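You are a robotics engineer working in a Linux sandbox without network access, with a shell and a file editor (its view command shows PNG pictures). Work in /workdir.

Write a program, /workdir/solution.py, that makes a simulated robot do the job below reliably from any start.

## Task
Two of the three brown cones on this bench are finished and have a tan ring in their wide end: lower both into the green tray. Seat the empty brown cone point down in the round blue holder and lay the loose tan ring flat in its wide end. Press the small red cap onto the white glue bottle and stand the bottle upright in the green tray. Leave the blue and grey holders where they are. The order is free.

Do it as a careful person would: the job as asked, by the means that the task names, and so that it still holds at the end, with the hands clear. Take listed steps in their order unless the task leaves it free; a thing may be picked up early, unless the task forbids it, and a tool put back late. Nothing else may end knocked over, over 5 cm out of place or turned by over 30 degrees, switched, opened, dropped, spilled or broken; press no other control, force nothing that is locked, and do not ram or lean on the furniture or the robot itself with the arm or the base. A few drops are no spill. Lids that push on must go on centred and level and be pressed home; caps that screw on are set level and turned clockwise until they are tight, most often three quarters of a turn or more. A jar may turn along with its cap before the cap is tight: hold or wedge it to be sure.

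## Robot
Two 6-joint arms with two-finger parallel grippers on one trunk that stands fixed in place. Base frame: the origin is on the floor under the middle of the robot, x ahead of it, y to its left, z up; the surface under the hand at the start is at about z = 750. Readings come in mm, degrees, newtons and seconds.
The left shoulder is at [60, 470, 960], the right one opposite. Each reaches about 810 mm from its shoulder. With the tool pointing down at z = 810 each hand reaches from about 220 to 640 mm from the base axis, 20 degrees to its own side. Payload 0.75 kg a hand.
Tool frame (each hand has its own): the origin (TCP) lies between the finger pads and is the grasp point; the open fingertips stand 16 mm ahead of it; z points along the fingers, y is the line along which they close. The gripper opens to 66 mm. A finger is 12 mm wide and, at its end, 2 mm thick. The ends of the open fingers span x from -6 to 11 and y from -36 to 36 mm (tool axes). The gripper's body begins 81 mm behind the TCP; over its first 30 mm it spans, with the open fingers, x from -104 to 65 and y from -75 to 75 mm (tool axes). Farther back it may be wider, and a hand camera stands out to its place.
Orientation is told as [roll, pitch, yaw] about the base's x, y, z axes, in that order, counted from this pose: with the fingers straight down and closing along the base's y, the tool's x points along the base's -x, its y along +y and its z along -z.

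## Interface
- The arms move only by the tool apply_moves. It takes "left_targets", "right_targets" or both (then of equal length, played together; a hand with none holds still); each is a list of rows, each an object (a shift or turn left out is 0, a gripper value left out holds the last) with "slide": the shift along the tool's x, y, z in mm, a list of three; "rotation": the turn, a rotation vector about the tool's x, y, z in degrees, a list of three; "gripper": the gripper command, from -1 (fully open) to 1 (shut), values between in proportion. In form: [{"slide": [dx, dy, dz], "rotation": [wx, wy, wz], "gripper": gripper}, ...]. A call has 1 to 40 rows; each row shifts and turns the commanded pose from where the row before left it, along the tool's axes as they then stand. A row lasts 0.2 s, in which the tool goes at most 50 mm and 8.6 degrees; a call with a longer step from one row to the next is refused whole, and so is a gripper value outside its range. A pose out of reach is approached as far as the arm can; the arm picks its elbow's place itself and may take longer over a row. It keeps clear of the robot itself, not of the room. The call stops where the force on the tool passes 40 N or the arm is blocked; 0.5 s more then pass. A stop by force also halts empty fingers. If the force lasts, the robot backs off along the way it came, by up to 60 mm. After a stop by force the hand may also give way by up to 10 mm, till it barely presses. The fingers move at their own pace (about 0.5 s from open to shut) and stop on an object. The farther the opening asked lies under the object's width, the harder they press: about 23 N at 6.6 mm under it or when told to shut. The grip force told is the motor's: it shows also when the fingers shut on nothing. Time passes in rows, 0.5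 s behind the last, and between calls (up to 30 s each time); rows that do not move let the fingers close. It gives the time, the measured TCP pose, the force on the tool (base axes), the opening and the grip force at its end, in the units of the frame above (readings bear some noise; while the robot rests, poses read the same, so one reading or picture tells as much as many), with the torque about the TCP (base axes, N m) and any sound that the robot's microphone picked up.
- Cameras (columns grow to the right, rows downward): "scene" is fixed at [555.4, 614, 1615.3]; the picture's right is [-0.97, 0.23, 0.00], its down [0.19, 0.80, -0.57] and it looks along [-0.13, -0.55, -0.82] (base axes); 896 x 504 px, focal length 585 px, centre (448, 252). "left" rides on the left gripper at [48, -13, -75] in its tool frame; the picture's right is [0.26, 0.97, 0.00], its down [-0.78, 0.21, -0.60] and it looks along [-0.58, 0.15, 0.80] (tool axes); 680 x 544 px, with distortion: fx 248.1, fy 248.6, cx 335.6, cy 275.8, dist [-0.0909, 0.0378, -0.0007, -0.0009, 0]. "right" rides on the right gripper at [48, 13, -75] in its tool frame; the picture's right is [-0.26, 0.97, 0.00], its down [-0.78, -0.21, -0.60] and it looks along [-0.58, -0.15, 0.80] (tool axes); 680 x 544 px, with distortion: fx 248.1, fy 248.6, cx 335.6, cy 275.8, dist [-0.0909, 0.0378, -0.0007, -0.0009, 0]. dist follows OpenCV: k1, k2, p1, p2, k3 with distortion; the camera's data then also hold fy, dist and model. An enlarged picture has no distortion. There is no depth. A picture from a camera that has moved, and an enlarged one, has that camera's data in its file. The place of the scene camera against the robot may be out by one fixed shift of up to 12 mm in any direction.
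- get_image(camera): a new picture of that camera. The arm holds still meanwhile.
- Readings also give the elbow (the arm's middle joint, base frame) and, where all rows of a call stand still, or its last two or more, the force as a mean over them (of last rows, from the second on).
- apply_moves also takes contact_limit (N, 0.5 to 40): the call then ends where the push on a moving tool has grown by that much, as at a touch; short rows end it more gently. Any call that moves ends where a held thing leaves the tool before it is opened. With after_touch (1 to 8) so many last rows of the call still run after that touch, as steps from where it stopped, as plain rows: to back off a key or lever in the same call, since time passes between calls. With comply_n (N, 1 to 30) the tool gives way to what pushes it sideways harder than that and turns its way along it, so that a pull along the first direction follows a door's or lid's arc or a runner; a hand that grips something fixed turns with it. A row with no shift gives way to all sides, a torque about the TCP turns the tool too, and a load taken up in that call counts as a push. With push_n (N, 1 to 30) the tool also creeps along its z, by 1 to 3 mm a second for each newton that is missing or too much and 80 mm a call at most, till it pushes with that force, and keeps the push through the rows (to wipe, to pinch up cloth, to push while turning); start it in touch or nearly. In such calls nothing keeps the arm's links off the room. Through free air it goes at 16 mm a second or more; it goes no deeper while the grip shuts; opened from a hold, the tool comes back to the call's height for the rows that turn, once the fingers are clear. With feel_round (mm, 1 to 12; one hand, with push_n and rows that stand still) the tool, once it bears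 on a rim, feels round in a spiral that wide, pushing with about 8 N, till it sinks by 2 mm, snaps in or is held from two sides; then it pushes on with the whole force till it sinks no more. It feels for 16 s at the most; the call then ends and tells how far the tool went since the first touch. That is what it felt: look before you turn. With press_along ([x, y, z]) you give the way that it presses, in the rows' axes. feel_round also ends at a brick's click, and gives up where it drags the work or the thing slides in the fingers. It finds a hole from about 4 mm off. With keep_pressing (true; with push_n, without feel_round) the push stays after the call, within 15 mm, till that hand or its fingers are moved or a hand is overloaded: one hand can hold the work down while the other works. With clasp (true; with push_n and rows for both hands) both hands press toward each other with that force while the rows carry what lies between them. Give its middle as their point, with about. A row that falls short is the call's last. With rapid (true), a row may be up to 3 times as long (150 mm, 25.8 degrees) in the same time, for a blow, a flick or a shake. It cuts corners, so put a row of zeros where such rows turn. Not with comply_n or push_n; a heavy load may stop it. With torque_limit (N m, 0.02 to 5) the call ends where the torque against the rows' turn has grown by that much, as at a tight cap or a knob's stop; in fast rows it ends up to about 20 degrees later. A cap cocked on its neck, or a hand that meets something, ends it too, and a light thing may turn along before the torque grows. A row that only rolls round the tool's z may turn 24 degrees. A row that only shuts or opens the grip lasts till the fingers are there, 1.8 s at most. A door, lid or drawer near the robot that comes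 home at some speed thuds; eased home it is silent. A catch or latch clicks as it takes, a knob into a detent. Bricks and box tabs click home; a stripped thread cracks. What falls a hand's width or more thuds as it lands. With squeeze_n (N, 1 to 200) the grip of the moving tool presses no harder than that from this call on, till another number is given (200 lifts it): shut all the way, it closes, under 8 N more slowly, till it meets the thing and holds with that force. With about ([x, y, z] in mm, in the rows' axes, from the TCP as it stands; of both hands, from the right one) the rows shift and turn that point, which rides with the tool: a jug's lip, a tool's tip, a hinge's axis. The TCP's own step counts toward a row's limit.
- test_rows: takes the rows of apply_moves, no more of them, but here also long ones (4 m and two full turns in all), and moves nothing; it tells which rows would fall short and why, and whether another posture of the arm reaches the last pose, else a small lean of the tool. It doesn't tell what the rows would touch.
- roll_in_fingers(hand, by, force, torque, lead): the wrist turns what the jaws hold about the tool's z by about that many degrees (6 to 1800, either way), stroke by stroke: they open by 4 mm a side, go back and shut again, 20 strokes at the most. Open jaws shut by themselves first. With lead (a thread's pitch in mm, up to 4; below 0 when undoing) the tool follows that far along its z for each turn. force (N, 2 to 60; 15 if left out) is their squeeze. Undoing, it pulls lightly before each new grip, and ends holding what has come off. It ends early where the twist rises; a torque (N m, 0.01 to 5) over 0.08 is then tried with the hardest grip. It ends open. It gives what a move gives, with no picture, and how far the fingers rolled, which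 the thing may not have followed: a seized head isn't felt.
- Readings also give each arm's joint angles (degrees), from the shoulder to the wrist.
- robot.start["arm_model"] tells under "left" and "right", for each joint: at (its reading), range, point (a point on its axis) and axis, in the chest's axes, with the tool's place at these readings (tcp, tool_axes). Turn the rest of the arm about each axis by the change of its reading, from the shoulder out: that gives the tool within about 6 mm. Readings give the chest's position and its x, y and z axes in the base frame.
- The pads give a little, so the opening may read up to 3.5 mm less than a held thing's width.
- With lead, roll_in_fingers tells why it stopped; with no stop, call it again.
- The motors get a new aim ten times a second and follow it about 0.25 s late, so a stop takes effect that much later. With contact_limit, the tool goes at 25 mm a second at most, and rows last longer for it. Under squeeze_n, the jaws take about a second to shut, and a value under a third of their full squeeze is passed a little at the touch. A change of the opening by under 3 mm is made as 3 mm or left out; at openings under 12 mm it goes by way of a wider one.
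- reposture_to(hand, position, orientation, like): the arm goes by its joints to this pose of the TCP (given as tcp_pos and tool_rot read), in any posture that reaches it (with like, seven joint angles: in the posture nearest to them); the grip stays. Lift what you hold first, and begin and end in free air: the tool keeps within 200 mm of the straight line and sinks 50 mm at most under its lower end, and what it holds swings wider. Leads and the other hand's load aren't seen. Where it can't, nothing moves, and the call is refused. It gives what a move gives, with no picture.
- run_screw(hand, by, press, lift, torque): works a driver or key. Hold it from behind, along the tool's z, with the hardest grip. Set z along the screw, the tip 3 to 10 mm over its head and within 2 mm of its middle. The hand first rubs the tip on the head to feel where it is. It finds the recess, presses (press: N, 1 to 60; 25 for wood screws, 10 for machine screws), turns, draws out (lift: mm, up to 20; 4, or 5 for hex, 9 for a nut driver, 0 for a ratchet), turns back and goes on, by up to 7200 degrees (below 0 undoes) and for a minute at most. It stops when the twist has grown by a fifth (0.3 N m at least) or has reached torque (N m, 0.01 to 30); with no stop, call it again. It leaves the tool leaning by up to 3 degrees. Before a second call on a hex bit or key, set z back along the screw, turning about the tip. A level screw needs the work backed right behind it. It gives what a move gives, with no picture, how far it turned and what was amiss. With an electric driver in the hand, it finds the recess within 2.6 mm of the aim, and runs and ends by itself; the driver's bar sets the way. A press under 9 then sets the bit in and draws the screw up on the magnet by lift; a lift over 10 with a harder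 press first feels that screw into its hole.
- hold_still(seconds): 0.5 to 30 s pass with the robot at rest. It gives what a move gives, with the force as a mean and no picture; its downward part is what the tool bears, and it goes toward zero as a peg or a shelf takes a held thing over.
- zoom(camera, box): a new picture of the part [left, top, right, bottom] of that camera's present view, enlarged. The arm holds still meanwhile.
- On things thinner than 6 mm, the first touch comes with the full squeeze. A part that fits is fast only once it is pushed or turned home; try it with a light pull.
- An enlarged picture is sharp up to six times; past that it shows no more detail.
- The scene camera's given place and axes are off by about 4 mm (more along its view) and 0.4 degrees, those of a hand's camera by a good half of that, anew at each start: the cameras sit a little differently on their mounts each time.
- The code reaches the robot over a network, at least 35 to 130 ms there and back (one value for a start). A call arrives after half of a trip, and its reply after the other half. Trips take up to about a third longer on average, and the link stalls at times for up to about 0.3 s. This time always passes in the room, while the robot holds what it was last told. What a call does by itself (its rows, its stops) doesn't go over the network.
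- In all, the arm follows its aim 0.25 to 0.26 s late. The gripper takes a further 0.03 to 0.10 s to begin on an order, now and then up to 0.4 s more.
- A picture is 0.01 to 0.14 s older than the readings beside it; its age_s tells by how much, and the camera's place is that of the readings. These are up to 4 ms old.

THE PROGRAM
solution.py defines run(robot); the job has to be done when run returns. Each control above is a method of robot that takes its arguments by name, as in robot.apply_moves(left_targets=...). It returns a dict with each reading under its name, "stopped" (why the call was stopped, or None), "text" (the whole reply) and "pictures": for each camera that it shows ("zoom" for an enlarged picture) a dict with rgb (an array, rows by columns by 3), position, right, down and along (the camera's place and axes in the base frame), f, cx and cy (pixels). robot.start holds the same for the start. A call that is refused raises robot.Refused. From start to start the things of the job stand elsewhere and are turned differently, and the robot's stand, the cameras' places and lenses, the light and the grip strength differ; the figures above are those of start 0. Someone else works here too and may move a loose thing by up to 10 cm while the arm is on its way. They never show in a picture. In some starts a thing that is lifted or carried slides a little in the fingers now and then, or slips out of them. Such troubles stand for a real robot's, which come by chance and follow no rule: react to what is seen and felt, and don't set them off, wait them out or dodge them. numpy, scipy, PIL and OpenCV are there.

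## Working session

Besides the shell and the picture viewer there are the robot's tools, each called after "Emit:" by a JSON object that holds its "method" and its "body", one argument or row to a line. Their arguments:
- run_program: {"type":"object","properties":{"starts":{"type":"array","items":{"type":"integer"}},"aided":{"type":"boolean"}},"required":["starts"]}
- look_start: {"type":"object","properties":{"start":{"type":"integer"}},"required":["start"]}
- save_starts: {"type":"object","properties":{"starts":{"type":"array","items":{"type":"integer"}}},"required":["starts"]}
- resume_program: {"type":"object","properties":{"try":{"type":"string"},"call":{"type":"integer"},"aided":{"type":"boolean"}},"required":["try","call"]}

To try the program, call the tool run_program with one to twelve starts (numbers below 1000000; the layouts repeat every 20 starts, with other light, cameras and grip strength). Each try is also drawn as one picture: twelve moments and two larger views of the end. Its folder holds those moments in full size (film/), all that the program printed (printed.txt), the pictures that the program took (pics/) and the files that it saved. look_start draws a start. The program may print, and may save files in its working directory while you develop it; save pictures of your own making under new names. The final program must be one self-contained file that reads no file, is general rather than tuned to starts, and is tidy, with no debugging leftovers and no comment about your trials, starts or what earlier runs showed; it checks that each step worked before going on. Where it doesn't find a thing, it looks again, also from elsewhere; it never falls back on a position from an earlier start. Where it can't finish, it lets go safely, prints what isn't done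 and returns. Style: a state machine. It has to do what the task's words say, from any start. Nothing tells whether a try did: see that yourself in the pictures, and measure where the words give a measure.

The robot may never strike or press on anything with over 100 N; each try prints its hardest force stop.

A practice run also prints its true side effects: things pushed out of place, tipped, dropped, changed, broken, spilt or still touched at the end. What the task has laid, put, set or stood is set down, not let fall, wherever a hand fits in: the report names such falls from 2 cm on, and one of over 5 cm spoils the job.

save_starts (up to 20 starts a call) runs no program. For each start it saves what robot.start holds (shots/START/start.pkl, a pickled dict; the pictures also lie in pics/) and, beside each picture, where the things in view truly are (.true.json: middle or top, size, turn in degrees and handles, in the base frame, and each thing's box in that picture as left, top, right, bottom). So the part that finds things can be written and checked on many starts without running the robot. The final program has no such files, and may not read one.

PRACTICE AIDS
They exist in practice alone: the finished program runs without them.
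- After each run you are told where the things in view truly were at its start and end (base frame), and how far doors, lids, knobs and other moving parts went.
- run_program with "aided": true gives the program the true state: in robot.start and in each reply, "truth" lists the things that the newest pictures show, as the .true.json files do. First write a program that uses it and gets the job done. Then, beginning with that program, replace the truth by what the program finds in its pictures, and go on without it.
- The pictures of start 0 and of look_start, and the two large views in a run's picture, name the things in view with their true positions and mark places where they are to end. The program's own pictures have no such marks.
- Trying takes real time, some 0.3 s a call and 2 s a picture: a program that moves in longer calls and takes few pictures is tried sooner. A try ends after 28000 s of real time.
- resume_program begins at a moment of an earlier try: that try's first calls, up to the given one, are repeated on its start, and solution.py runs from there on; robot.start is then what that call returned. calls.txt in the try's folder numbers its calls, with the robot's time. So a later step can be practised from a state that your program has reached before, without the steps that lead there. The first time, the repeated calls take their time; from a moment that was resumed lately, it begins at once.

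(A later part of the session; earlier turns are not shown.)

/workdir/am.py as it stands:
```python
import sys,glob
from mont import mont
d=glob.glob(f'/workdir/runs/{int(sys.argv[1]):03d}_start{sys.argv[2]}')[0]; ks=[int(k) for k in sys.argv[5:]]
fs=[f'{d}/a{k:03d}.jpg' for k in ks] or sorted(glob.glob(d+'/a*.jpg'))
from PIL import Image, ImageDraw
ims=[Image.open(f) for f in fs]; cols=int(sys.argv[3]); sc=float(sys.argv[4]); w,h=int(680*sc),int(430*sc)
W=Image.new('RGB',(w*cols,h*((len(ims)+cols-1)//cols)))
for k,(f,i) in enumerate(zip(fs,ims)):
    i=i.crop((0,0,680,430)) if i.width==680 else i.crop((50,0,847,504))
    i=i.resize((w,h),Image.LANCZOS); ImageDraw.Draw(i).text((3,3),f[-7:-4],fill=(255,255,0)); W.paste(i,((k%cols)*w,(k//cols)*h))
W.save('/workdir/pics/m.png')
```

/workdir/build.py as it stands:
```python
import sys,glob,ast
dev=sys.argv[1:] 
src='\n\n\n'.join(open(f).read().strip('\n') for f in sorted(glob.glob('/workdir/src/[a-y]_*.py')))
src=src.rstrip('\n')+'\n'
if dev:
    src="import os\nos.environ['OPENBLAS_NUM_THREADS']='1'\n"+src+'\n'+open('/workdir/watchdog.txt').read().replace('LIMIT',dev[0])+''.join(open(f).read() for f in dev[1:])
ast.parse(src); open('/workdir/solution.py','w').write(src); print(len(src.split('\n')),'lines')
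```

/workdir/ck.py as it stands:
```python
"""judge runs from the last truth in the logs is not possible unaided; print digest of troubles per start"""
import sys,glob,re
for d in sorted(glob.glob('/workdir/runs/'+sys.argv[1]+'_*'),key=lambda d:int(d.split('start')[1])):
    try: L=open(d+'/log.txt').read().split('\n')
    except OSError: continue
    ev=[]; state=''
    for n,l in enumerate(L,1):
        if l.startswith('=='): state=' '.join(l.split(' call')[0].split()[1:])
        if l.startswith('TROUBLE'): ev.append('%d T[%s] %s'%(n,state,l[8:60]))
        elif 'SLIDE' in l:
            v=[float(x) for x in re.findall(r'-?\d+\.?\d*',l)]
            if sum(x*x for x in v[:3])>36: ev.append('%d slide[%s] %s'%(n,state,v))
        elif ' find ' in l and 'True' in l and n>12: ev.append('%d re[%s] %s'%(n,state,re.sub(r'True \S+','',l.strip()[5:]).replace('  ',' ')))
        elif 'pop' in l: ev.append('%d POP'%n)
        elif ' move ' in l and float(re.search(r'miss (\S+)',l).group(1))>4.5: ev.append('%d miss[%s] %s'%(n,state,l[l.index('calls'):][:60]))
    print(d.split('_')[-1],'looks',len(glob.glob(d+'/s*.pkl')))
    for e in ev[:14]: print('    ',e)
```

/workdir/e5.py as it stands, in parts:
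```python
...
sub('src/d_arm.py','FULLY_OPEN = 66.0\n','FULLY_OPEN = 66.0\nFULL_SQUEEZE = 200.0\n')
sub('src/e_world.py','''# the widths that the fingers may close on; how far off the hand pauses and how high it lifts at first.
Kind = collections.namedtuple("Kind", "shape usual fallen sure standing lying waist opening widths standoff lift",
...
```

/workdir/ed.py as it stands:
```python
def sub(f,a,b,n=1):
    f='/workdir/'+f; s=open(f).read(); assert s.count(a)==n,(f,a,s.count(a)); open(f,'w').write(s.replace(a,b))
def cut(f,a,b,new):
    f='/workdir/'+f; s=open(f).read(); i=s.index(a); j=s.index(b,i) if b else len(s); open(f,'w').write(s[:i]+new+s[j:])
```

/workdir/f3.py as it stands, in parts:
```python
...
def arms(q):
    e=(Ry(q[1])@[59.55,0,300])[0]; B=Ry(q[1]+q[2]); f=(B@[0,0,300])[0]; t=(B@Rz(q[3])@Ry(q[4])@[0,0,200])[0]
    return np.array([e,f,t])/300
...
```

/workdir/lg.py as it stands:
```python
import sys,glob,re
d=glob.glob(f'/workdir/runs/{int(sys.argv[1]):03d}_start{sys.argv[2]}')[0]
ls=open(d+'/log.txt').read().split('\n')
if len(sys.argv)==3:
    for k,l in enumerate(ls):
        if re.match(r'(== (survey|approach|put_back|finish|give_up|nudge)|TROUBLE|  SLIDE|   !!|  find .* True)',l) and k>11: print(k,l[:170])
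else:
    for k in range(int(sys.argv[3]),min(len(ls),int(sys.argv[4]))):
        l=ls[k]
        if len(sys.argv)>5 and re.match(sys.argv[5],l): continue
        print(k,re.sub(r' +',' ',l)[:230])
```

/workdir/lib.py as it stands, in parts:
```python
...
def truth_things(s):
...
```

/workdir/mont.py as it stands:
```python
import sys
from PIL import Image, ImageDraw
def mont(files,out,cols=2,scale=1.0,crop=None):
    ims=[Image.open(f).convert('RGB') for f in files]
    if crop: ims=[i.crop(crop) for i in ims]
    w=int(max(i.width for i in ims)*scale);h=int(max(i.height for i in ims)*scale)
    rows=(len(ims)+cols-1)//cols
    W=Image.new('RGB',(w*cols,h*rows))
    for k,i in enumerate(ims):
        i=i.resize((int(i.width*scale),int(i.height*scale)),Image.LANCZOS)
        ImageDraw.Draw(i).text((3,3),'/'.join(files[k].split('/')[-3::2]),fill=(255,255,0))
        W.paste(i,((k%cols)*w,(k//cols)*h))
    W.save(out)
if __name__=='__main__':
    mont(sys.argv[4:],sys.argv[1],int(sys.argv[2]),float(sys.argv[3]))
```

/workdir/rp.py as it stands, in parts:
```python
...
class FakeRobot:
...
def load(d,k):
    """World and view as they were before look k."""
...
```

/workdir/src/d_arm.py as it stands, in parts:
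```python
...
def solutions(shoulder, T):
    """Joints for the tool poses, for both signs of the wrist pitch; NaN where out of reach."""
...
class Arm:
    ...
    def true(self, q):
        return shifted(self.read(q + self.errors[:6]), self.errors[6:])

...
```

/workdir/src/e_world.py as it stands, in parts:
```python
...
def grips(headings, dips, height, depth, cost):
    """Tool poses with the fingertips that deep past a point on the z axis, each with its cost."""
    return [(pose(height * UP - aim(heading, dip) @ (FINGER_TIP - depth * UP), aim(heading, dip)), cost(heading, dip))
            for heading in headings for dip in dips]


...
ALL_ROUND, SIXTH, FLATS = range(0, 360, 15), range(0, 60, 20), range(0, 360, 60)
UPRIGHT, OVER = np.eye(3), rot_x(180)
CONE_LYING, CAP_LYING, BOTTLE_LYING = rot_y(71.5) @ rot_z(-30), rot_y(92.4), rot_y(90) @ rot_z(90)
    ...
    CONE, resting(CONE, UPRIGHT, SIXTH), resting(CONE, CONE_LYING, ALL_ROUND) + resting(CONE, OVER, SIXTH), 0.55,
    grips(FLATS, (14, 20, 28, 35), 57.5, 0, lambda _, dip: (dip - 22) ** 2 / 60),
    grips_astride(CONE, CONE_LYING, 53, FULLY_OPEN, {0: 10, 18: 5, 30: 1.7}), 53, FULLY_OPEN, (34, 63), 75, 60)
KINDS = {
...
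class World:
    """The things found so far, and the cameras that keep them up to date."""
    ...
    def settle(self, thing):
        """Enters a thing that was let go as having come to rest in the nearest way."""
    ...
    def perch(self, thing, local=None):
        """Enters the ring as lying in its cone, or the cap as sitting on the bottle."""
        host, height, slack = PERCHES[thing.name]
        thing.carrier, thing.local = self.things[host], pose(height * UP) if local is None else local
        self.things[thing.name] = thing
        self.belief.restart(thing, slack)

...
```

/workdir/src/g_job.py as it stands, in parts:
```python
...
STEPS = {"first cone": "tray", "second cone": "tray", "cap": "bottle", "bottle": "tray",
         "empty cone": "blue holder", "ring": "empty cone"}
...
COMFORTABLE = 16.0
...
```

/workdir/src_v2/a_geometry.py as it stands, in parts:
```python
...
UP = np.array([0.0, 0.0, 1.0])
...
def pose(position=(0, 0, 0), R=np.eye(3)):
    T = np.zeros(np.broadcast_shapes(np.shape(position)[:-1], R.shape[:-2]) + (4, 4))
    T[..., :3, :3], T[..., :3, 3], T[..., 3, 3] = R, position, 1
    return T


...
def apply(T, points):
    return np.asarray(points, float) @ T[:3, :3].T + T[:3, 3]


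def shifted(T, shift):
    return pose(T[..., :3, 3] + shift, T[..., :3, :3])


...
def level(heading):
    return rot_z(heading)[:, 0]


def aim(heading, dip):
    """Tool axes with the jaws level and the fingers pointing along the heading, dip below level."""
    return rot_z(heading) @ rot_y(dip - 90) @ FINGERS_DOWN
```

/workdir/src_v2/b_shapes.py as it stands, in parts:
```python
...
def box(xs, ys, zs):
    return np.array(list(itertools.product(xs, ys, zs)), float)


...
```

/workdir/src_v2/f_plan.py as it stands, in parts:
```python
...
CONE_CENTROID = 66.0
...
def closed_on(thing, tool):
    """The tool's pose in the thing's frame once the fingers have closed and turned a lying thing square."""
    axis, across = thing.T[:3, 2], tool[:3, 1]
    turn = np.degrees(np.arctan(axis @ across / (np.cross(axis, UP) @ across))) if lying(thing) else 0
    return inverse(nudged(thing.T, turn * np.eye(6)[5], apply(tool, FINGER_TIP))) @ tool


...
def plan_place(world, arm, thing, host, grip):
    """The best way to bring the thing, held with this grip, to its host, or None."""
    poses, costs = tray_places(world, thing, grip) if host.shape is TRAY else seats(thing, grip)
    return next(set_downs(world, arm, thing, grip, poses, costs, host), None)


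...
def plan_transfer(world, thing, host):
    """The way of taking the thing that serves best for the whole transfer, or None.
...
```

```bash
cd /workdir; cat > t52.py <<'E'
"""ideal execution of the 20 layouts: plan costs"""
from rp import *
import multiprocessing as mp
def parkall(w):
    for a in w.arms.values():
        a.held=None; a.q=solutions(a.shoulder,pose(a.shoulder + 265 * level(-60 * a.outward) + 90 * UP, aim(-60 * a.outward, 85)))[0]; a.T=a.true(a.q); a.opening=66
def fresh(s):
    r=FakeRobot(); r.start=pickle.load(open(f'/workdir/shots/{s}/start.pkl','rb')); w=World(r); parkall(w)
    for n,t in truth_things(s).items(): w.things[n]=t
    return w
def one(s):
    w=fresh(s); out=[]; t0=time.time()
    for name in ('first cone','second cone','bottle','empty cone'):
        t=w.things[name]; host=w.things[STEPS[name]]
        way=plan_transfer(w,t,host)
        if not way: out.append((name,np.inf,0,0,0)); continue
        g=closed_on(t,t.T@way.pose); p=plan_place(w,way.arm,t,host,g)
        if not p: out.append((name,99,0,0,0)); continue
        T=host.T@p.pose
        out.append((name,way.cost,np.degrees(np.arcsin(-g[2,2])),np.degrees(np.arcsin(-(T@g)[2,2])),apply(T,CONE_CENTROID*UP)[2]-754))
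        t.local=T; w.settle(t)
    return s,out,time.time()-t0
if __name__=='__main__':
    with mp.Pool(2) as p: R=p.map(one,range(20))
    for s,o,t in R: print(s,' | '.join('%s %.1f dip %.0f>%.0f h%.0f'%(n[:3],*x) for n,*x in o),'%.0fs'%t)
E
python t52.py > /tmp/old.txt; python - <<'E'
from ed import *
sub('src/e_world.py','''    grips(FLATS, (14, 20, 28, 35), 57.5, 0, lambda _, dip: (dip - 22) ** 2 / 60),
''','''    [(shifted(T, depth * np.sin(np.radians(dip)) * UP), cost) for dip, depth in CONE_DEPTHS.items()
     for T, cost in grips(FLATS, [dip], 55.5, depth, lambda _, dip: (dip - 19) ** 2 / 50)],
''')
sub('src/e_world.py','UPRIGHT, OVER =','CONE_DEPTHS = {14: 16, 19: 13, 24: 10, 29: 7, 35: 2}  # for each dip, as deep as the open fingers allow\nUPRIGHT, OVER =')
E
python t52.py > /tmp/new.txt; paste -d'\n' /tmp/old.txt /tmp/new.txt
```

```text
0 fir 6.0 dip 28>61 h28 | sec inf dip 0>0 h0 | bot 1.2 dip 60>60 h66 | emp 2.0 dip 20>20 h67 3s
0 fir 8.0 dip 24>58 h34 | sec inf dip 0>0 h0 | bot 1.5 dip 60>60 h66 | emp 3.0 dip 19>19 h67 3s
1 fir 7.2 dip 28>61 h28 | sec 10.3 dip 28>67 h38 | bot 3.2 dip 60>60 h66 | emp 1.9 dip 20>20 h67 3s
1 fir 9.3 dip 24>58 h34 | sec 12.0 dip 24>70 h38 | bot 3.2 dip 60>60 h66 | emp 3.0 dip 19>19 h67 3s
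2 fir 10.1 dip 35>59 h28 | sec 5.0 dip 28>74 h31 | bot 3.2 dip 60>60 h66 | emp 4.8 dip 20>20 h67 6s
2 fir 10.7 dip 29>61 h28 | sec 7.1 dip 24>75 h31 | bot 3.4 dip 60>60 h66 | emp 6.7 dip 14>14 h67 6s
3 fir 8.3 dip 35>59 h28 | sec 5.4 dip 28>74 h31 | bot 3.0 dip 60>60 h66 | emp 3.5 dip 20>20 h67 5s
3 fir 9.5 dip 24>58 h34 | sec 8.2 dip 24>75 h31 | bot 5.1 dip 60>60 h66 | emp 3.0 dip 24>24 h67 5s
4 fir 7.6 dip 35>59 h28 | sec 4.6 dip 20>76 h31 | bot 3.4 dip 60>60 h66 | emp 3.0 dip 20>20 h67 4s
4 fir 8.8 dip 24>62 h28 | sec 7.1 dip 24>75 h31 | bot 5.4 dip 60>60 h66 | emp 3.2 dip 19>19 h67 6s
5 fir 10.4 dip 35>59 h28 | sec 7.1 dip 20>62 h28 | bot 4.4 dip 60>60 h66 | emp 1.5 dip 20>20 h67 4s
5 fir 11.7 dip 24>58 h34 | sec 10.1 dip 24>62 h28 | bot 4.5 dip 60>60 h66 | emp 2.6 dip 19>19 h67 4s
6 fir 11.9 dip 35>47 h31 | sec 8.1 dip 20>59 h34 | bot 4.4 dip 60>60 h66 | emp 1.3 dip 20>20 h67 4s
6 fir 13.4 dip 24>58 h34 | sec 10.3 dip 24>62 h28 | bot 4.6 dip 60>60 h66 | emp 2.3 dip 19>19 h67 5s
7 fir 8.5 dip 35>59 h28 | sec 5.4 dip 28>74 h31 | bot 2.5 dip 60>60 h66 | emp 1.7 dip 20>20 h67 5s
7 fir 9.8 dip 24>58 h34 | sec 8.3 dip 24>75 h31 | bot 4.6 dip 60>60 h66 | emp 1.9 dip 19>19 h67 5s
8 fir 11.3 dip 28>48 h31 | sec 7.2 dip 28>67 h38 | bot 3.9 dip 60>60 h66 | emp 1.2 dip 20>20 h67 4s
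8 fir 12.8 dip 24>58 h34 | sec 9.8 dip 24>62 h28 | bot 4.4 dip 75>75 h66 | emp 2.2 dip 19>19 h67 5s
9 fir 87.4 dip 28>57 h34 | sec 4.1 dip 20>62 h28 | bot 3.9 dip 60>60 h66 | emp 2.1 dip 20>20 h67 3s
9 fir inf dip 0>0 h0 | sec 6.8 dip 24>58 h34 | bot 1.9 dip 60>60 h66 | emp inf dip 0>0 h0 3s
10 fir 5.9 dip 20>62 h28 | sec 10.8 dip 28>67 h38 | bot 3.9 dip 60>60 h66 | emp 2.0 dip 20>20 h67 3s
10 fir 8.6 dip 24>58 h34 | sec 13.1 dip 24>75 h31 | bot 3.4 dip 60>60 h66 | emp 3.1 dip 19>19 h67 4s
11 fir 6.7 dip 20>62 h28 | sec 10.5 dip 20>72 h38 | bot 3.3 dip 60>60 h66 | emp 2.5 dip 28>28 h67 3s
11 fir 9.3 dip 24>58 h34 | sec 12.0 dip 24>70 h38 | bot 2.8 dip 60>60 h66 | emp 3.5 dip 24>24 h67 4s
12 fir 7.2 dip 28>61 h28 | sec 10.7 dip 28>67 h38 | bot 3.3 dip 60>60 h66 | emp 4.1 dip 20>20 h67 3s
12 fir 8.8 dip 29>61 h28 | sec 12.9 dip 24>70 h38 | bot 3.3 dip 60>60 h66 | emp 5.6 dip 24>24 h67 3s
13 fir 8.3 dip 28>48 h31 | sec 7.7 dip 28>67 h38 | bot 2.5 dip 60>60 h66 | emp 0.5 dip 20>20 h67 3s
13 fir 11.8 dip 24>62 h28 | sec 11.2 dip 24>75 h31 | bot 5.6 dip 45>45 h66 | emp 1.5 dip 19>19 h67 4s
14 fir 7.1 dip 28>61 h28 | sec 10.7 dip 28>67 h38 | bot 3.2 dip 75>75 h66 | emp 2.9 dip 28>28 h67 3s
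14 fir 8.8 dip 29>61 h28 | sec 12.9 dip 24>70 h38 | bot 3.2 dip 75>75 h66 | emp 4.5 dip 24>24 h67 3s
15 fir 9.8 dip 28>61 h28 | sec 6.8 dip 28>61 h28 | bot 4.2 dip 75>75 h66 | emp 3.6 dip 28>28 h67 4s
15 fir 11.2 dip 24>58 h34 | sec 9.0 dip 24>75 h31 | bot 4.4 dip 45>45 h66 | emp 3.3 dip 24>24 h67 5s
16 fir 8.0 dip 28>61 h28 | sec 6.8 dip 28>61 h28 | bot 4.5 dip 75>75 h66 | emp 1.2 dip 20>20 h67 4s
16 fir 10.5 dip 24>58 h34 | sec 9.0 dip 24>75 h31 | bot 4.4 dip 45>45 h66 | emp 2.2 dip 19>19 h67 5s
17 fir 5.8 dip 20>62 h28 | sec 10.9 dip 28>67 h38 | bot 3.8 dip 60>60 h66 | emp 4.3 dip 28>28 h67 3s
17 fir 8.5 dip 24>58 h34 | sec 13.2 dip 24>70 h38 | bot 3.3 dip 60>60 h66 | emp 4.6 dip 24>24 h67 3s
18 fir 9.7 dip 35>59 h28 | sec 5.8 dip 28>61 h28 | bot 1.1 dip 75>75 h66 | emp 2.2 dip 28>28 h67 6s
18 fir 10.5 dip 29>61 h28 | sec 8.0 dip 24>75 h31 | bot 2.9 dip 60>60 h66 | emp 2.5 dip 24>24 h67 6s
19 fir 10.6 dip 28>48 h31 | sec 6.9 dip 28>74 h31 | bot 4.4 dip 60>60 h66 | emp 4.8 dip 28>28 h67 4s
19 fir 13.2 dip 29>61 h28 | sec 9.4 dip 24>75 h31 | bot 4.8 dip 45>45 h66 | emp 7.7 dip 29>29 h67 5s
```

```bash
cd /workdir; python - <<'E'
from ed import *
cut('t52.py','def one(s):',"if __name__",'''def one(s):
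    w=fresh(s); out=[]; t0=time.time(); todo=['first cone','second cone','cap','bottle','empty cone']
    while todo:
        opts=[]
        for name in todo:
            if name=='bottle' and 'cap' in todo or name=='empty cone' and 'first cone' in todo: continue
            way=plan_transfer(w,w.things[name],w.things[STEPS[name]])
            if way:
                opts.append((way.cost,name,way))
                if way.cost<COMFORTABLE: break
        if not opts: out.append(('STUCK',0,0,0,0,0)); break
        _,name,way=min(opts); todo.remove(name); t=w.things[name]; host=w.things[STEPS[name]]
        if name=='cap': w.perch(t); continue
        g=closed_on(t,t.T@way.pose); p=plan_place(w,way.arm,t,host,g)
        T=host.T@p.pose; tips=apply(T@g,box((0,9),(-34,34),(16.3,)))[:,2].min()-754
        if name!='bottle': out.append((name,way.cost,np.degrees(np.arcsin(-g[2,2])),np.degrees(np.arcsin(-(T@g)[2,2])),apply(T,CONE_CENTROID*UP)[2]-754,tips))
        t.local=T; w.settle(t)
    return s,out,time.time()-t0
''')
sub('t52.py',"h%.0f'","h%.0f tips %.0f'")
E
python t52.py
```

```text
0 fir 8.0 dip 24>58 h34 tips 6 | emp 3.0 dip 19>19 h67 tips 52 | sec 20.1 dip 19>74 h38 tips 14 11s
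1 fir 9.3 dip 24>58 h34 tips 6 | sec 12.0 dip 24>70 h38 tips 17 | emp 3.0 dip 19>19 h67 tips 52 4s
2 fir 10.7 dip 29>61 h28 tips 3 | sec 7.1 dip 24>75 h31 tips 11 | emp 6.7 dip 14>14 h67 tips 52 6s
3 fir 9.5 dip 24>58 h34 tips 6 | sec 8.2 dip 24>75 h31 tips 11 | emp 3.0 dip 24>24 h67 tips 52 5s
4 fir 8.8 dip 24>62 h28 tips 1 | sec 7.1 dip 24>75 h31 tips 11 | emp 3.2 dip 19>19 h67 tips 52 6s
5 fir 11.7 dip 24>58 h34 tips 6 | sec 10.1 dip 24>62 h28 tips 1 | emp 2.6 dip 19>19 h67 tips 52 4s
6 fir 13.4 dip 24>58 h34 tips 6 | sec 10.3 dip 24>62 h28 tips 1 | emp 2.3 dip 19>19 h67 tips 52 5s
7 fir 9.8 dip 24>58 h34 tips 6 | sec 8.3 dip 24>75 h31 tips 11 | emp 1.9 dip 19>19 h67 tips 52 5s
8 fir 12.8 dip 24>58 h34 tips 6 | sec 9.8 dip 24>62 h28 tips 1 | emp 2.2 dip 19>19 h67 tips 52 5s
9 sec 6.8 dip 24>58 h34 tips 6 | fir 20.7 dip 29>71 h39 tips 30 | emp 3.7 dip 19>19 h67 tips 52 8s
10 fir 8.6 dip 24>58 h34 tips 6 | sec 13.1 dip 24>75 h31 tips 11 | emp 3.1 dip 19>19 h67 tips 52 4s
11 fir 9.3 dip 24>58 h34 tips 6 | sec 12.0 dip 24>70 h38 tips 17 | emp 3.5 dip 24>24 h67 tips 52 4s
12 fir 8.8 dip 29>61 h28 tips 3 | sec 12.9 dip 24>70 h38 tips 17 | emp 5.6 dip 24>24 h67 tips 52 3s
13 fir 11.8 dip 24>62 h28 tips 1 | sec 11.2 dip 24>75 h31 tips 11 | emp 1.5 dip 19>19 h67 tips 52 4s
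14 fir 8.8 dip 29>61 h28 tips 3 | sec 12.9 dip 24>70 h38 tips 17 | emp 4.5 dip 24>24 h67 tips 52 4s
15 fir 11.2 dip 24>58 h34 tips 6 | sec 9.0 dip 24>75 h31 tips 11 | emp 3.3 dip 24>24 h67 tips 52 5s
16 fir 10.5 dip 24>58 h34 tips 6 | sec 9.0 dip 24>75 h31 tips 11 | emp 2.2 dip 19>19 h67 tips 52 5s
17 fir 8.5 dip 24>58 h34 tips 6 | sec 13.2 dip 24>70 h38 tips 17 | emp 4.6 dip 24>24 h67 tips 52 4s
18 fir 10.5 dip 29>61 h28 tips 3 | sec 8.0 dip 24>75 h31 tips 11 | emp 2.5 dip 24>24 h67 tips 52 6s
19 fir 13.2 dip 29>61 h28 tips 3 | sec 9.4 dip 24>75 h31 tips 11 | emp 7.7 dip 29>29 h67 tips 52 5s
```

```bash
cd /workdir; python build.py 2400 dev_log.py
```

```text
2116 lines
```

Emit:
{"method": "run_program", "body": {
  "starts": [33,46,94,98,12,102,100,93]
}}

```text
start 33: the program ran to its end; ended at 352 s after 193 calls; force stops 0; side effects: none; picture: runs/031_start33/film.png
truly, at the start (base frame, mm): finished cone middle [405.0, -9.0, 804.0], turned -90.0 degrees; green packing tray middle [667.0, -147.0, 775.0], turned -86.0 degrees; finished cone middle [450.0, -349.0, 804.0], turned -90.0 degrees; brown cone middle [525.0, 48.0, 799.0], turned 14.0 degrees; blue cone holder top [405.0, -9.0, 755.0], turned -90.0 degrees; tan ring middle [390.0, 196.0, 758.0], turned 135.0 degrees; glue bottle middle [425.0, -248.0, 804.0], turned 137.0 degrees; green packing tray top [667.0, -147.0, 754.0], turned -86.0 degrees; cone holder middle [405.0, -9.0, 776.0], turned -90.0 degrees; glue bottle cap middle [400.0, -80.0, 767.0], turned -90.0 degrees; cone holder middle [450.0, -349.0, 776.0], turned -90.0 degrees
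truly, at the end (base frame, mm): finished cone middle [640.0, -115.0, 772.0], turned -73.0 degrees; green packing tray middle [667.0, -147.0, 775.0], turned -86.0 degrees; finished cone middle [649.0, -190.0, 772.0], turned 173.0 degrees; brown cone middle [405.0, -9.0, 804.0], turned -30.0 degrees; blue cone holder top [405.0, -10.0, 755.0], turned -90.0 degrees; tan ring middle [405.0, -10.0, 846.0], turned -30.0 degrees; glue bottle middle [572.0, -214.0, 808.0], turned 122.0 degrees; green packing tray top [667.0, -147.0, 754.0], turned -86.0 degrees; cone holder middle [449.0, -350.0, 776.0], turned -91.0 degrees; cone holder middle [405.0, -10.0, 776.0], turned -90.0 degrees; glue bottle cap middle [572.0, -214.0, 849.0], turned -120.0 degrees
lower: the bottle has moved
The job is done.

start 46: the program ran to its end; ended at 505 s after 257 calls; force stops 0; side effects: finished cone was dropped, not set down; picture: runs/031_start46/film.png
truly, at the start (base frame, mm): finished cone middle [405.0, 82.0, 804.0], turned -90.0 degrees; green packing tray middle [620.0, -53.0, 775.0], turned 93.0 degrees; finished cone middle [450.0, -258.0, 804.0], turned -90.0 degrees; brown cone middle [623.0, 177.0, 799.0], turned -112.0 degrees; blue cone holder top [405.0, 82.0, 755.0], turned -90.0 degrees; tan ring middle [422.0, 302.0, 758.0], turned 133.0 degrees; glue bottle middle [384.0, -118.0, 804.0], turned -94.0 degrees; green packing tray top [620.0, -53.0, 754.0], turned 93.0 degrees; cone holder middle [405.0, 82.0, 776.0], turned -90.0 degrees; glue bottle cap middle [400.0, -180.0, 767.0], turned -90.0 degrees; cone holder middle [450.0, -258.0, 776.0], turned -90.0 degrees
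truly, at the end (base frame, mm): finished cone middle [636.0, 21.0, 772.0], turned -122.0 degrees; green packing tray middle [656.0, -34.0, 775.0], turned 120.0 degrees; finished cone middle [561.0, 5.0, 772.0], turned -25.0 degrees; brown cone middle [404.0, 80.0, 804.0], turned -150.0 degrees; blue cone holder top [404.0, 80.0, 755.0], turned -90.0 degrees; tan ring middle [404.0, 80.0, 845.0], turned -30.0 degrees; glue bottle middle [577.0, -101.0, 808.0], turned 114.0 degrees; green packing tray top [656.0, -34.0, 754.0], turned 120.0 degrees; cone holder middle [404.0, 80.0, 776.0], turned -90.0 degrees; cone holder middle [450.0, -258.0, 776.0], turned -90.0 degrees
carry: stopped: stopped in row 18 (right hand): the held thing left the tool; the commanded pose is now the measured one
carry: the fingers do not hold the second cone
The job is done.

start 94: the program ran to its end; ended at 355 s after 193 calls; force stops 0; side effects: none; picture: runs/031_start94/film.png
truly, at the start (base frame, mm): finished cone middle [355.0, 167.0, 804.0], turned -90.0 degrees; green packing tray middle [570.0, 17.0, 775.0], turned -90.0 degrees; finished cone middle [400.0, -173.0, 804.0], turned -90.0 degrees; brown cone middle [541.0, 254.0, 799.0], turned -177.0 degrees; blue cone holder top [355.0, 167.0, 755.0], turned -90.0 degrees; tan ring middle [327.0, 286.0, 758.0], turned -162.0 degrees; glue bottle middle [332.0, 17.0, 804.0], turned 33.0 degrees; green packing tray top [570.0, 17.0, 754.0], turned -90.0 degrees; cone holder middle [400.0, -173.0, 776.0], turned -90.0 degrees; glue bottle cap middle [350.0, 70.0, 767.0], turned -90.0 degrees; cone holder middle [355.0, 167.0, 776.0], turned -90.0 degrees
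truly, at the end (base frame, mm): finished cone middle [549.0, 38.0, 772.0], turned 28.0 degrees; green packing tray middle [570.0, 17.0, 775.0], turned -90.0 degrees; finished cone middle [510.0, -26.0, 772.0], turned 146.0 degrees; brown cone middle [356.0, 167.0, 804.0], turned 151.0 degrees; blue cone holder top [356.0, 167.0, 755.0], turned -89.0 degrees; tan ring middle [356.0, 166.0, 846.0], turned 91.0 degrees; glue bottle middle [471.0, 96.0, 808.0], turned 23.0 degrees; green packing tray top [570.0, 17.0, 754.0], turned -90.0 degrees; cone holder middle [356.0, 167.0, 776.0], turned -89.0 degrees; cone holder middle [399.0, -174.0, 776.0], turned -90.0 degrees; glue bottle cap middle [471.0, 96.0, 849.0], turned -99.0 degrees
The job is done.

start 98: the program ran to its end; ended at 352 s after 190 calls; force stops 0; side effects: none; picture: runs/031_start98/film.png
truly, at the start (base frame, mm): finished cone middle [374.0, 50.0, 804.0], turned -90.0 degrees; green packing tray middle [589.0, -100.0, 775.0], turned -90.0 degrees; finished cone middle [419.0, -290.0, 804.0], turned -90.0 degrees; brown cone middle [525.0, 157.0, 799.0], turned -128.0 degrees; blue cone holder top [374.0, 50.0, 755.0], turned -90.0 degrees; tan ring middle [416.0, 296.0, 758.0], turned 102.0 degrees; glue bottle middle [378.0, -125.0, 804.0], turned 121.0 degrees; green packing tray top [589.0, -100.0, 754.0], turned -90.0 degrees; cone holder middle [374.0, 50.0, 776.0], turned -90.0 degrees; glue bottle cap middle [400.0, -180.0, 767.0], turned -90.0 degrees; cone holder middle [419.0, -290.0, 776.0], turned -90.0 degrees
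truly, at the end (base frame, mm): finished cone middle [564.0, -64.0, 772.0], turned 45.0 degrees; green packing tray middle [589.0, -100.0, 775.0], turned -90.0 degrees; finished cone middle [514.0, -130.0, 772.0], turned -134.0 degrees; brown cone middle [374.0, 50.0, 804.0], turned 150.0 degrees; blue cone holder top [374.0, 50.0, 755.0], turned -91.0 degrees; tan ring middle [374.0, 49.0, 846.0], turned 90.0 degrees; glue bottle middle [608.0, -180.0, 808.0], turned 72.0 degrees; green packing tray top [589.0, -100.0, 754.0], turned -90.0 degrees; cone holder middle [418.0, -290.0, 776.0], turned -90.0 degrees; cone holder middle [374.0, 50.0, 776.0], turned -91.0 degrees
approach: the ring has moved
The job is done.

start 12: the program ran to its end; ended at 343 s after 176 calls; force stops 0; side effects: none; picture: runs/031_start12/film.png
truly, at the start (base frame, mm): finished cone middle [355.0, 168.0, 804.0], turned -90.0 degrees; green packing tray middle [570.0, 18.0, 775.0], turned -90.0 degrees; finished cone middle [400.0, -172.0, 804.0], turned -90.0 degrees; brown cone middle [635.0, 237.0, 799.0], turned 94.0 degrees; blue cone holder top [355.0, 168.0, 755.0], turned -90.0 degrees; tan ring middle [349.0, 270.0, 758.0], turned 103.0 degrees; glue bottle middle [341.0, -2.0, 804.0], turned -112.0 degrees; green packing tray top [570.0, 18.0, 754.0], turned -90.0 degrees; cone holder middle [400.0, -172.0, 776.0], turned -90.0 degrees; glue bottle cap middle [350.0, 70.0, 767.0], turned -90.0 degrees; cone holder middle [355.0, 168.0, 776.0], turned -90.0 degrees
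truly, at the end (base frame, mm): finished cone middle [551.0, 41.0, 772.0], turned 29.0 degrees; green packing tray middle [570.0, 18.0, 775.0], turned -90.0 degrees; finished cone middle [508.0, -23.0, 772.0], turned 146.0 degrees; brown cone middle [355.0, 168.0, 804.0], turned 30.0 degrees; blue cone holder top [355.0, 168.0, 755.0], turned -90.0 degrees; tan ring middle [355.0, 167.0, 845.0], turned -30.0 degrees; glue bottle middle [471.0, 99.0, 808.0], turned -171.0 degrees; green packing tray top [570.0, 18.0, 754.0], turned -90.0 degrees; cone holder middle [355.0, 168.0, 776.0], turned -90.0 degrees; cone holder middle [400.0, -172.0, 776.0], turned -90.0 degrees; glue bottle cap middle [471.0, 99.0, 849.0], turned -91.0 degrees
truly, parts that move: drill chuck turns from 0 (shut) to 360 (open) degrees: 0 at the start, 0 to 0 on the way, 0 at the end
carry: stopped: stopped in row 9 (left hand): the held thing left the tool; the commanded pose is now the measured one
The job is done.

start 102: the program ran to its end; ended at 350 s after 188 calls; force stops 0; side effects: none; picture: runs/031_start102/film.png
truly, at the start (base frame, mm): finished cone middle [375.0, 50.0, 804.0], turned -90.0 degrees; green packing tray middle [590.0, -100.0, 775.0], turned -90.0 degrees; finished cone middle [420.0, -290.0, 804.0], turned -90.0 degrees; brown cone middle [661.0, 100.0, 799.0], turned -93.0 degrees; blue cone holder top [375.0, 50.0, 755.0], turned -90.0 degrees; tan ring middle [419.0, 186.0, 758.0], turned -63.0 degrees; glue bottle middle [406.0, -74.0, 804.0], turned -22.0 degrees; green packing tray top [590.0, -100.0, 754.0], turned -90.0 degrees; cone holder middle [375.0, 50.0, 776.0], turned -90.0 degrees; glue bottle cap middle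 [400.0, -180.0, 767.0], turned -90.0 degrees; cone holder middle [420.0, -290.0, 776.0], turned -90.0 degrees
truly, at the end (base frame, mm): finished cone middle [587.0, -66.0, 772.0], turned 31.0 degrees; green packing tray middle [590.0, -100.0, 775.0], turned -90.0 degrees; finished cone middle [529.0, -148.0, 772.0], turned 71.0 degrees; brown cone middle [375.0, 49.0, 804.0], turned -150.0 degrees; blue cone holder top [375.0, 48.0, 755.0], turned -90.0 degrees; tan ring middle [375.0, 48.0, 845.0], turned -30.0 degrees; glue bottle middle [489.0, -20.0, 808.0], turned 3.0 degrees; green packing tray top [590.0, -100.0, 754.0], turned -90.0 degrees; cone holder middle [420.0, -290.0, 776.0], turned -90.0 degrees; cone holder middle [375.0, 48.0, 776.0], turned -90.0 degrees; glue bottle cap middle [489.0, -20.0, 849.0], turned -23.0 degrees
The job is done.

start 100: the program ran to its end; ended at 355 s after 196 calls; force stops 0; side effects: none; picture: runs/031_start100/film.png
truly, at the start (base frame, mm): finished cone middle [405.0, 243.0, 804.0], turned -90.0 degrees; green packing tray middle [620.0, 93.0, 775.0], turned -90.0 degrees; finished cone middle [450.0, -97.0, 804.0], turned -90.0 degrees; brown cone middle [636.0, 342.0, 799.0], turned -153.0 degrees; blue cone holder top [405.0, 243.0, 755.0], turned -90.0 degrees; tan ring middle [374.0, 381.0, 758.0], turned -14.0 degrees; glue bottle middle [395.0, -4.0, 804.0], turned 101.0 degrees; green packing tray top [620.0, 93.0, 754.0], turned -90.0 degrees; cone holder middle [450.0, -97.0, 776.0], turned -90.0 degrees; glue bottle cap middle [400.0, -180.0, 767.0], turned -90.0 degrees; cone holder middle [405.0, 243.0, 776.0], turned -90.0 degrees; marker pen middle [700.0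, -157.0, 759.0], turned -90.0 degrees
truly, at the end (base frame, mm): finished cone middle [542.0, 127.0, 772.0], turned -57.0 degrees; green packing tray middle [620.0, 93.0, 775.0], turned -90.0 degrees; finished cone middle [556.0, 55.0, 772.0], turned 116.0 degrees; brown cone middle [406.0, 245.0, 804.0], turned -150.0 degrees; blue cone holder top [406.0, 245.0, 755.0], turned -90.0 degrees; tan ring middle [406.0, 245.0, 845.0], turned -30.0 degrees; glue bottle middle [599.0, 12.0, 808.0], turned 157.0 degrees; green packing tray top [620.0, 93.0, 754.0], turned -90.0 degrees; cone holder middle [406.0, 245.0, 776.0], turned -90.0 degrees; cone holder middle [450.0, -96.0, 776.0], turned -90.0 degrees
The job is done.

start 93: the program ran to its end; ended at 349 s after 184 calls; force stops 0; side effects: none; picture: runs/031_start93/film.png
truly, at the start (base frame, mm): finished cone middle [405.0, -9.0, 804.0], turned -90.0 degrees; green packing tray middle [667.0, -147.0, 775.0], turned -86.0 degrees; finished cone middle [450.0, -349.0, 804.0], turned -90.0 degrees; brown cone middle [525.0, 48.0, 799.0], turned 14.0 degrees; blue cone holder top [405.0, -9.0, 755.0], turned -90.0 degrees; tan ring middle [390.0, 196.0, 758.0], turned 135.0 degrees; glue bottle middle [425.0, -248.0, 804.0], turned 137.0 degrees; green packing tray top [667.0, -147.0, 754.0], turned -86.0 degrees; cone holder middle [450.0, -349.0, 776.0], turned -90.0 degrees; cone holder middle [405.0, -9.0, 776.0], turned -90.0 degrees; glue bottle cap middle [400.0, -80.0, 767.0], turned -90.0 degrees; marker pen middle [700.0, -409.0, 759.0], turned -90.0 degrees
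truly, at the end (base frame, mm): finished cone middle [630.0, -105.0, 772.0], turned -71.0 degrees; green packing tray middle [667.0, -147.0, 775.0], turned -86.0 degrees; finished cone middle [652.0, -190.0, 772.0], turned 171.0 degrees; brown cone middle [405.0, -10.0, 804.0], turned -30.0 degrees; blue cone holder top [405.0, -10.0, 755.0], turned -90.0 degrees; tan ring middle [405.0, -10.0, 845.0], turned -30.0 degrees; glue bottle middle [568.0, -174.0, 808.0], turned 98.0 degrees; green packing tray top [667.0, -147.0, 754.0], turned -86.0 degrees; cone holder middle [450.0, -349.0, 776.0], turned -90.0 degrees; cone holder middle [405.0, -10.0, 776.0], turned -90.0 degrees; glue bottle cap middle [568.0, -174.0, 849.0], turned -152.0 degrees
The job is done.
```

```bash
cd /workdir; python ck.py 031; python t49.py 31; python lg.py 31 46 | cut -c1-150
```

```text
start12 looks 51
     20 re[survey None] cap 0.90 [348.5 69.7 766.8]
     159 slide[carry bottle] [8.3, 0.2, 15.3, -0.2, -1.2, 0.2]
     226 slide[carry ring] [-0.5, -0.1, 6.7, -1.7, -2.6, 1.6]
     230 T[carry ring] stopped: stopped in row 9 (left hand): the held thin
     237 re[survey ring] ring 0.90 [354.5 168.3 847.8]
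start33 looks 54
     115 re[lower cap] bottle 0.60 [ 426.6 -247.  804. ]
     118 T[lower cap] the bottle has moved
     174 miss[lower bottle] calls 122..122 miss 4.8 [-1.6 -0.5 -4.4 -0.3  0.3  0.1] F [1
start46 looks 87
     78 T[carry second cone] stopped: stopped in row 18 (right hand): the held th
     85 re[survey second cone] second cone 0.90 [549.7 34.9 771.4]
     250 miss[grip second cone] calls 174..174 miss 14.0 [ -3.1   3.3 -12.6   1.    1.3   0.
     252 T[carry second cone] the fingers do not hold the second cone
     258 re[survey second cone] first cone 0.90 [553.1 -0.2 771.4]
     260 re[survey second cone] tray 0.90 [647.8 -39.6 774.9]
     262 re[survey second cone] second cone 0.90 [626.4 17.1 771.5]
     327 re[review second cone] bottle 0.90 [ 637. -105.9 765. ]
start93 looks 53
     24 re[survey None] cap 0.90 [400.3 -88.6 766.8]
start94 looks 52
     30 re[survey None] bottle 0.69 [324.  16. 804.1]
     82 miss[grip second cone] calls 56..56 miss 5.0 [-2.1 -0.9 -4.2 -0.3  0.5  0.2] F [-2.
start98 looks 54
     197 slide[lower empty cone] [0.1, -0.6, 10.3, -1.0, 0.3, -3.3]
     215 re[approach ring] ring 0.80 [416.4 353.4 757.6]
     218 T[approach ring] the ring has moved
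start100 looks 50
     42 slide[carry first cone] [-2.9, 0.3, -7.3, -1.7, 5.0, 1.7]
     132 miss[lower bottle] calls 99..99 miss 5.4 [-1.1 -0.7 -5.2 -0.3  0.3  0.1] F [15.
     233 miss[lower second cone] calls 184..184 miss 5.4 [-0.2  2.6 -4.6  0.2  0.3  0.2] F [ 
start102 looks 55
     39 re[survey None] first cone 0.90 [385.7 43.9 802.8]
/031_start12 carry ring | row 9 from [353. 168.] (axis [0. 0. 1.]) -> [354. 168. 848.]  1 mm; picked at [347. 271. 798.] tilt 0
/031_start46 carry second cone | row 18 from [ 544. -142.] (axis [-0.8  0.5  0.3]) -> [550.  35. 771.]  177 mm; picked at [ 441. -264.  862.] tilt 0
/031_start46 carry second cone |  from [548.  40.] (axis [-0.9 -0.2  0.3]) -> [626.  17. 772.]  82 mm; picked at [551.  36. 772.] tilt 71
26 == approach first cone call 10 t 26.5 real 43
60 == approach second cone call 36 t 75.4 real 115
76    !! 54 apply_moves stopped in row 18 (right hand): the held thing left the tool; the commanded pose is now the measured one stopped in row 18 (ri
77 TROUBLE stopped: stopped in row 18 (right hand): the held thing left the tool; the commanded pose is now the measured one
82 == survey second cone call 57 t 115.9 real 165
84   find second cone True 2.5s 0.90 [549.7  34.9 771.4] 
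92 == approach cap call 64 t 130.2 real 187
125    !! 90 apply_moves None heard: snap snap
136 == approach bottle call 94 t 178.4 real 259
169 == approach empty cone call 113 t 212.6 real 311
203 == approach ring call 138 t 259.6 real 382
237 == approach second cone call 163 t 310.0 real 466
251 TROUBLE the fingers do not hold the second cone
256 == survey second cone call 177 t 345.1 real 512
257   find first cone True 0.6s 0.90 [553.1  -0.2 771.4] 
259   find tray True 0.2s 0.90 [647.8 -39.6 774.9] 
261   find second cone True 2.2s 0.90 [626.4  17.1 771.5] 
326   find bottle True 1.1s 0.90 [ 637.  -105.9  765. ] 
329 == survey second cone call 221 t 428.5 real 612
340 == approach bottle call 226 t 437.5 real 623
377 == survey bottle call 255 t 501.9 real 695
380 == finish bottle call 257 t 505.3 real 698
```

View /workdir/runs/031_start46/film.png

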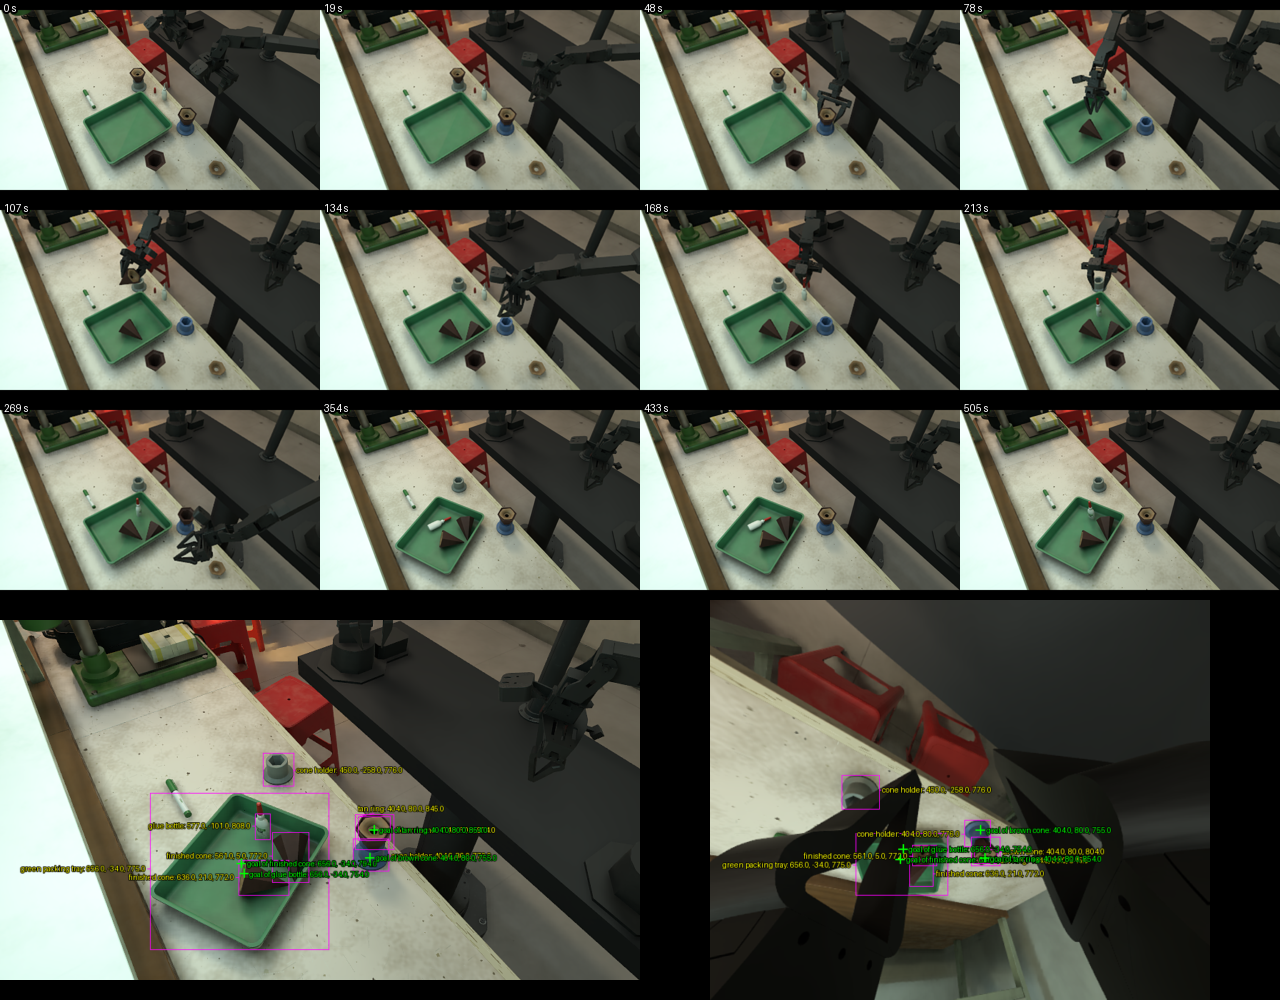

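```bash
cd /workdir; python lg.py 31 46 234 256 | cut -c1-190; python am.py 31 46 3 0.62 16 48 49 50 51 52
```

```text
234  errors [-0.9 -0.2 0.2 1.8 -1.5 -1.2 -9.6 -5. -1.9] in tool [ 3.3 -0.2 88.3] axis [ 10. 1. -100.] doubt 1.4
235 == choose ring call 163 t 310.0 real 462
236  way second cone left 132.3 [-46. 49. 57. 15. 55. -83.]
237 == approach second cone call 163 t 310.0 real 466
238  grip 66.0 -> 65.6 0.1
239  look 47 left 0.1s tray 0.4 0.98 | blue 0.2 0.82 | seco 0.8 0.78 | firs 0.9 0.71 
240  errors [-0.9 -0.3 0.2 1.9 -1.6 -1.2 -9.9 -4.5 -2. ] in tool [ 0.8 -1.8 88.8] axis [ 78. 0. -63.] doubt 0.6
241  move [532. 41.3 815. ] calls 168..168 miss 1.7 [ 0.5 -0.1 1.7 -0. 0.1 0.2] F [ 9. -9.1 0.4]
242  look 48 left 0.1s tray 0.3 1.00 | seco 0.9 0.70 | firs 0.5 0.43 
243  errors [ -0.9 -0.2 0.1 1.9 -1.6 -1.2 -10. -4.4 -1.8] in tool [ 1.2 0.3 48.9] axis [ 78. 0. -63.] doubt 0.5
244  move [546.1 38. 784.5] calls 170..171 miss 0.6 [-0.3 0. 0.4 -0.1 0.1 0.2] F [ 0.6 -1.2 -3. ]
245  look 49 left 0.2s tray 0.1 0.94 | seco 0.9 0.79 | firs 0.3 0.02 
246  errors [ -0.9 -0.2 0.1 1.9 -1.6 -1.2 -10.1 -4.3 -1.8] in tool [ 0.7 -0.3 14.4] axis [ 78. 0. -63.] doubt 0.5
247 == grip second cone call 172 t 332.8 real 491
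248  grip 0 -> 46.2 33.3
249  move [545.8 38.1 845.1] calls 174..174 miss 14.0 [ -3.1 3.3 -12.6 1. 1.3 0.1] F [-13.8 13.6 -8.1]
250 == carry second cone call 174 t 341.4 real 505
251 TROUBLE the fingers do not hold the second cone
252 == recover second cone call 174 t 341.4 real 505
253  grip 0 -> 3.9 33.2
254  grip 66.0 -> 65.7 0.1
255  grip 66.0 -> 65.7 0.1
```

View /workdir/pics/m.png

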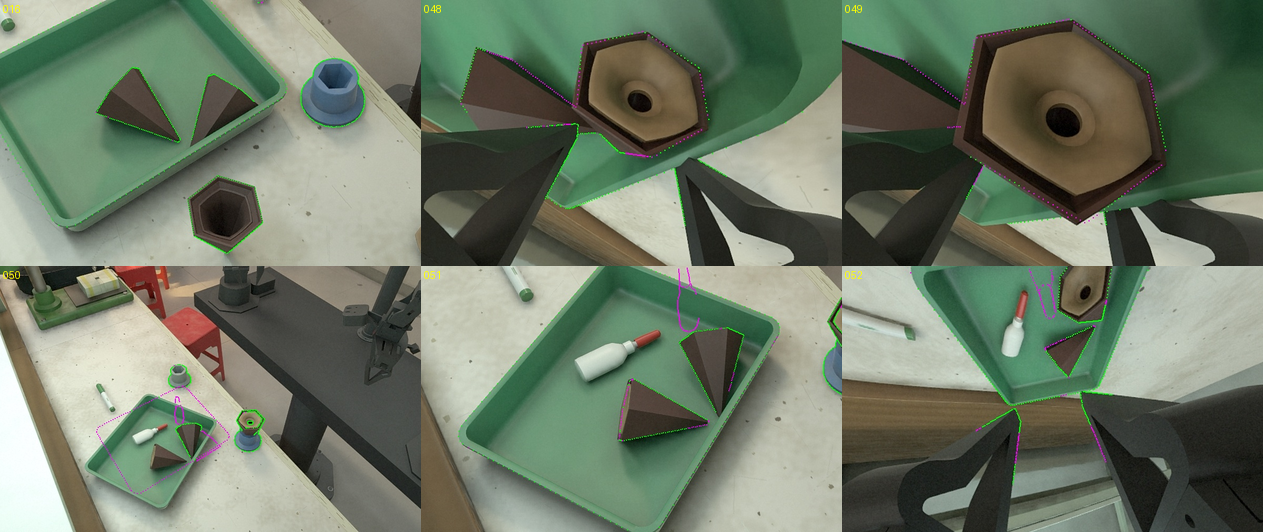

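```bash
cd /workdir; python lg.py 30 94 55 66 '\s+(errors|find .* False)' | cut -c1-150; python am.py 30 94 3 0.62 11 12 13 14 82 84
```

```text
55  grip 66.0 -> 65.9 0.1
56  grip 66.0 -> 65.9 0.0
57 == survey first cone call 33 t 74.3 real 149
58  look 10 scene 0.2s tray 1.0 0.97 | blue 0.9 0.95 | grey 0.7 0.93 | ring 1.0 0.87 | cap 1.0 0.99 | bott 1.0 0.61 | empt 1.0 0.99 | firs 1.0 0.00 | 
59  find first cone True 2.9s 0.75 [618.1 -84.3 771.4] 
60  look 11 scene 0.1s tray 0.6 0.93 | grey 0.7 0.80 | firs 0.6 0.57 | seco 0.2 0.96 
62  find first cone True 0.7s 0.68 [630.1 -82.7 771.3] 
63  look 12 right 0.9s tray 0.6 0.94 | firs 0.6 0.68 | empt 0.3 0.98 MOVED ['first cone']
```

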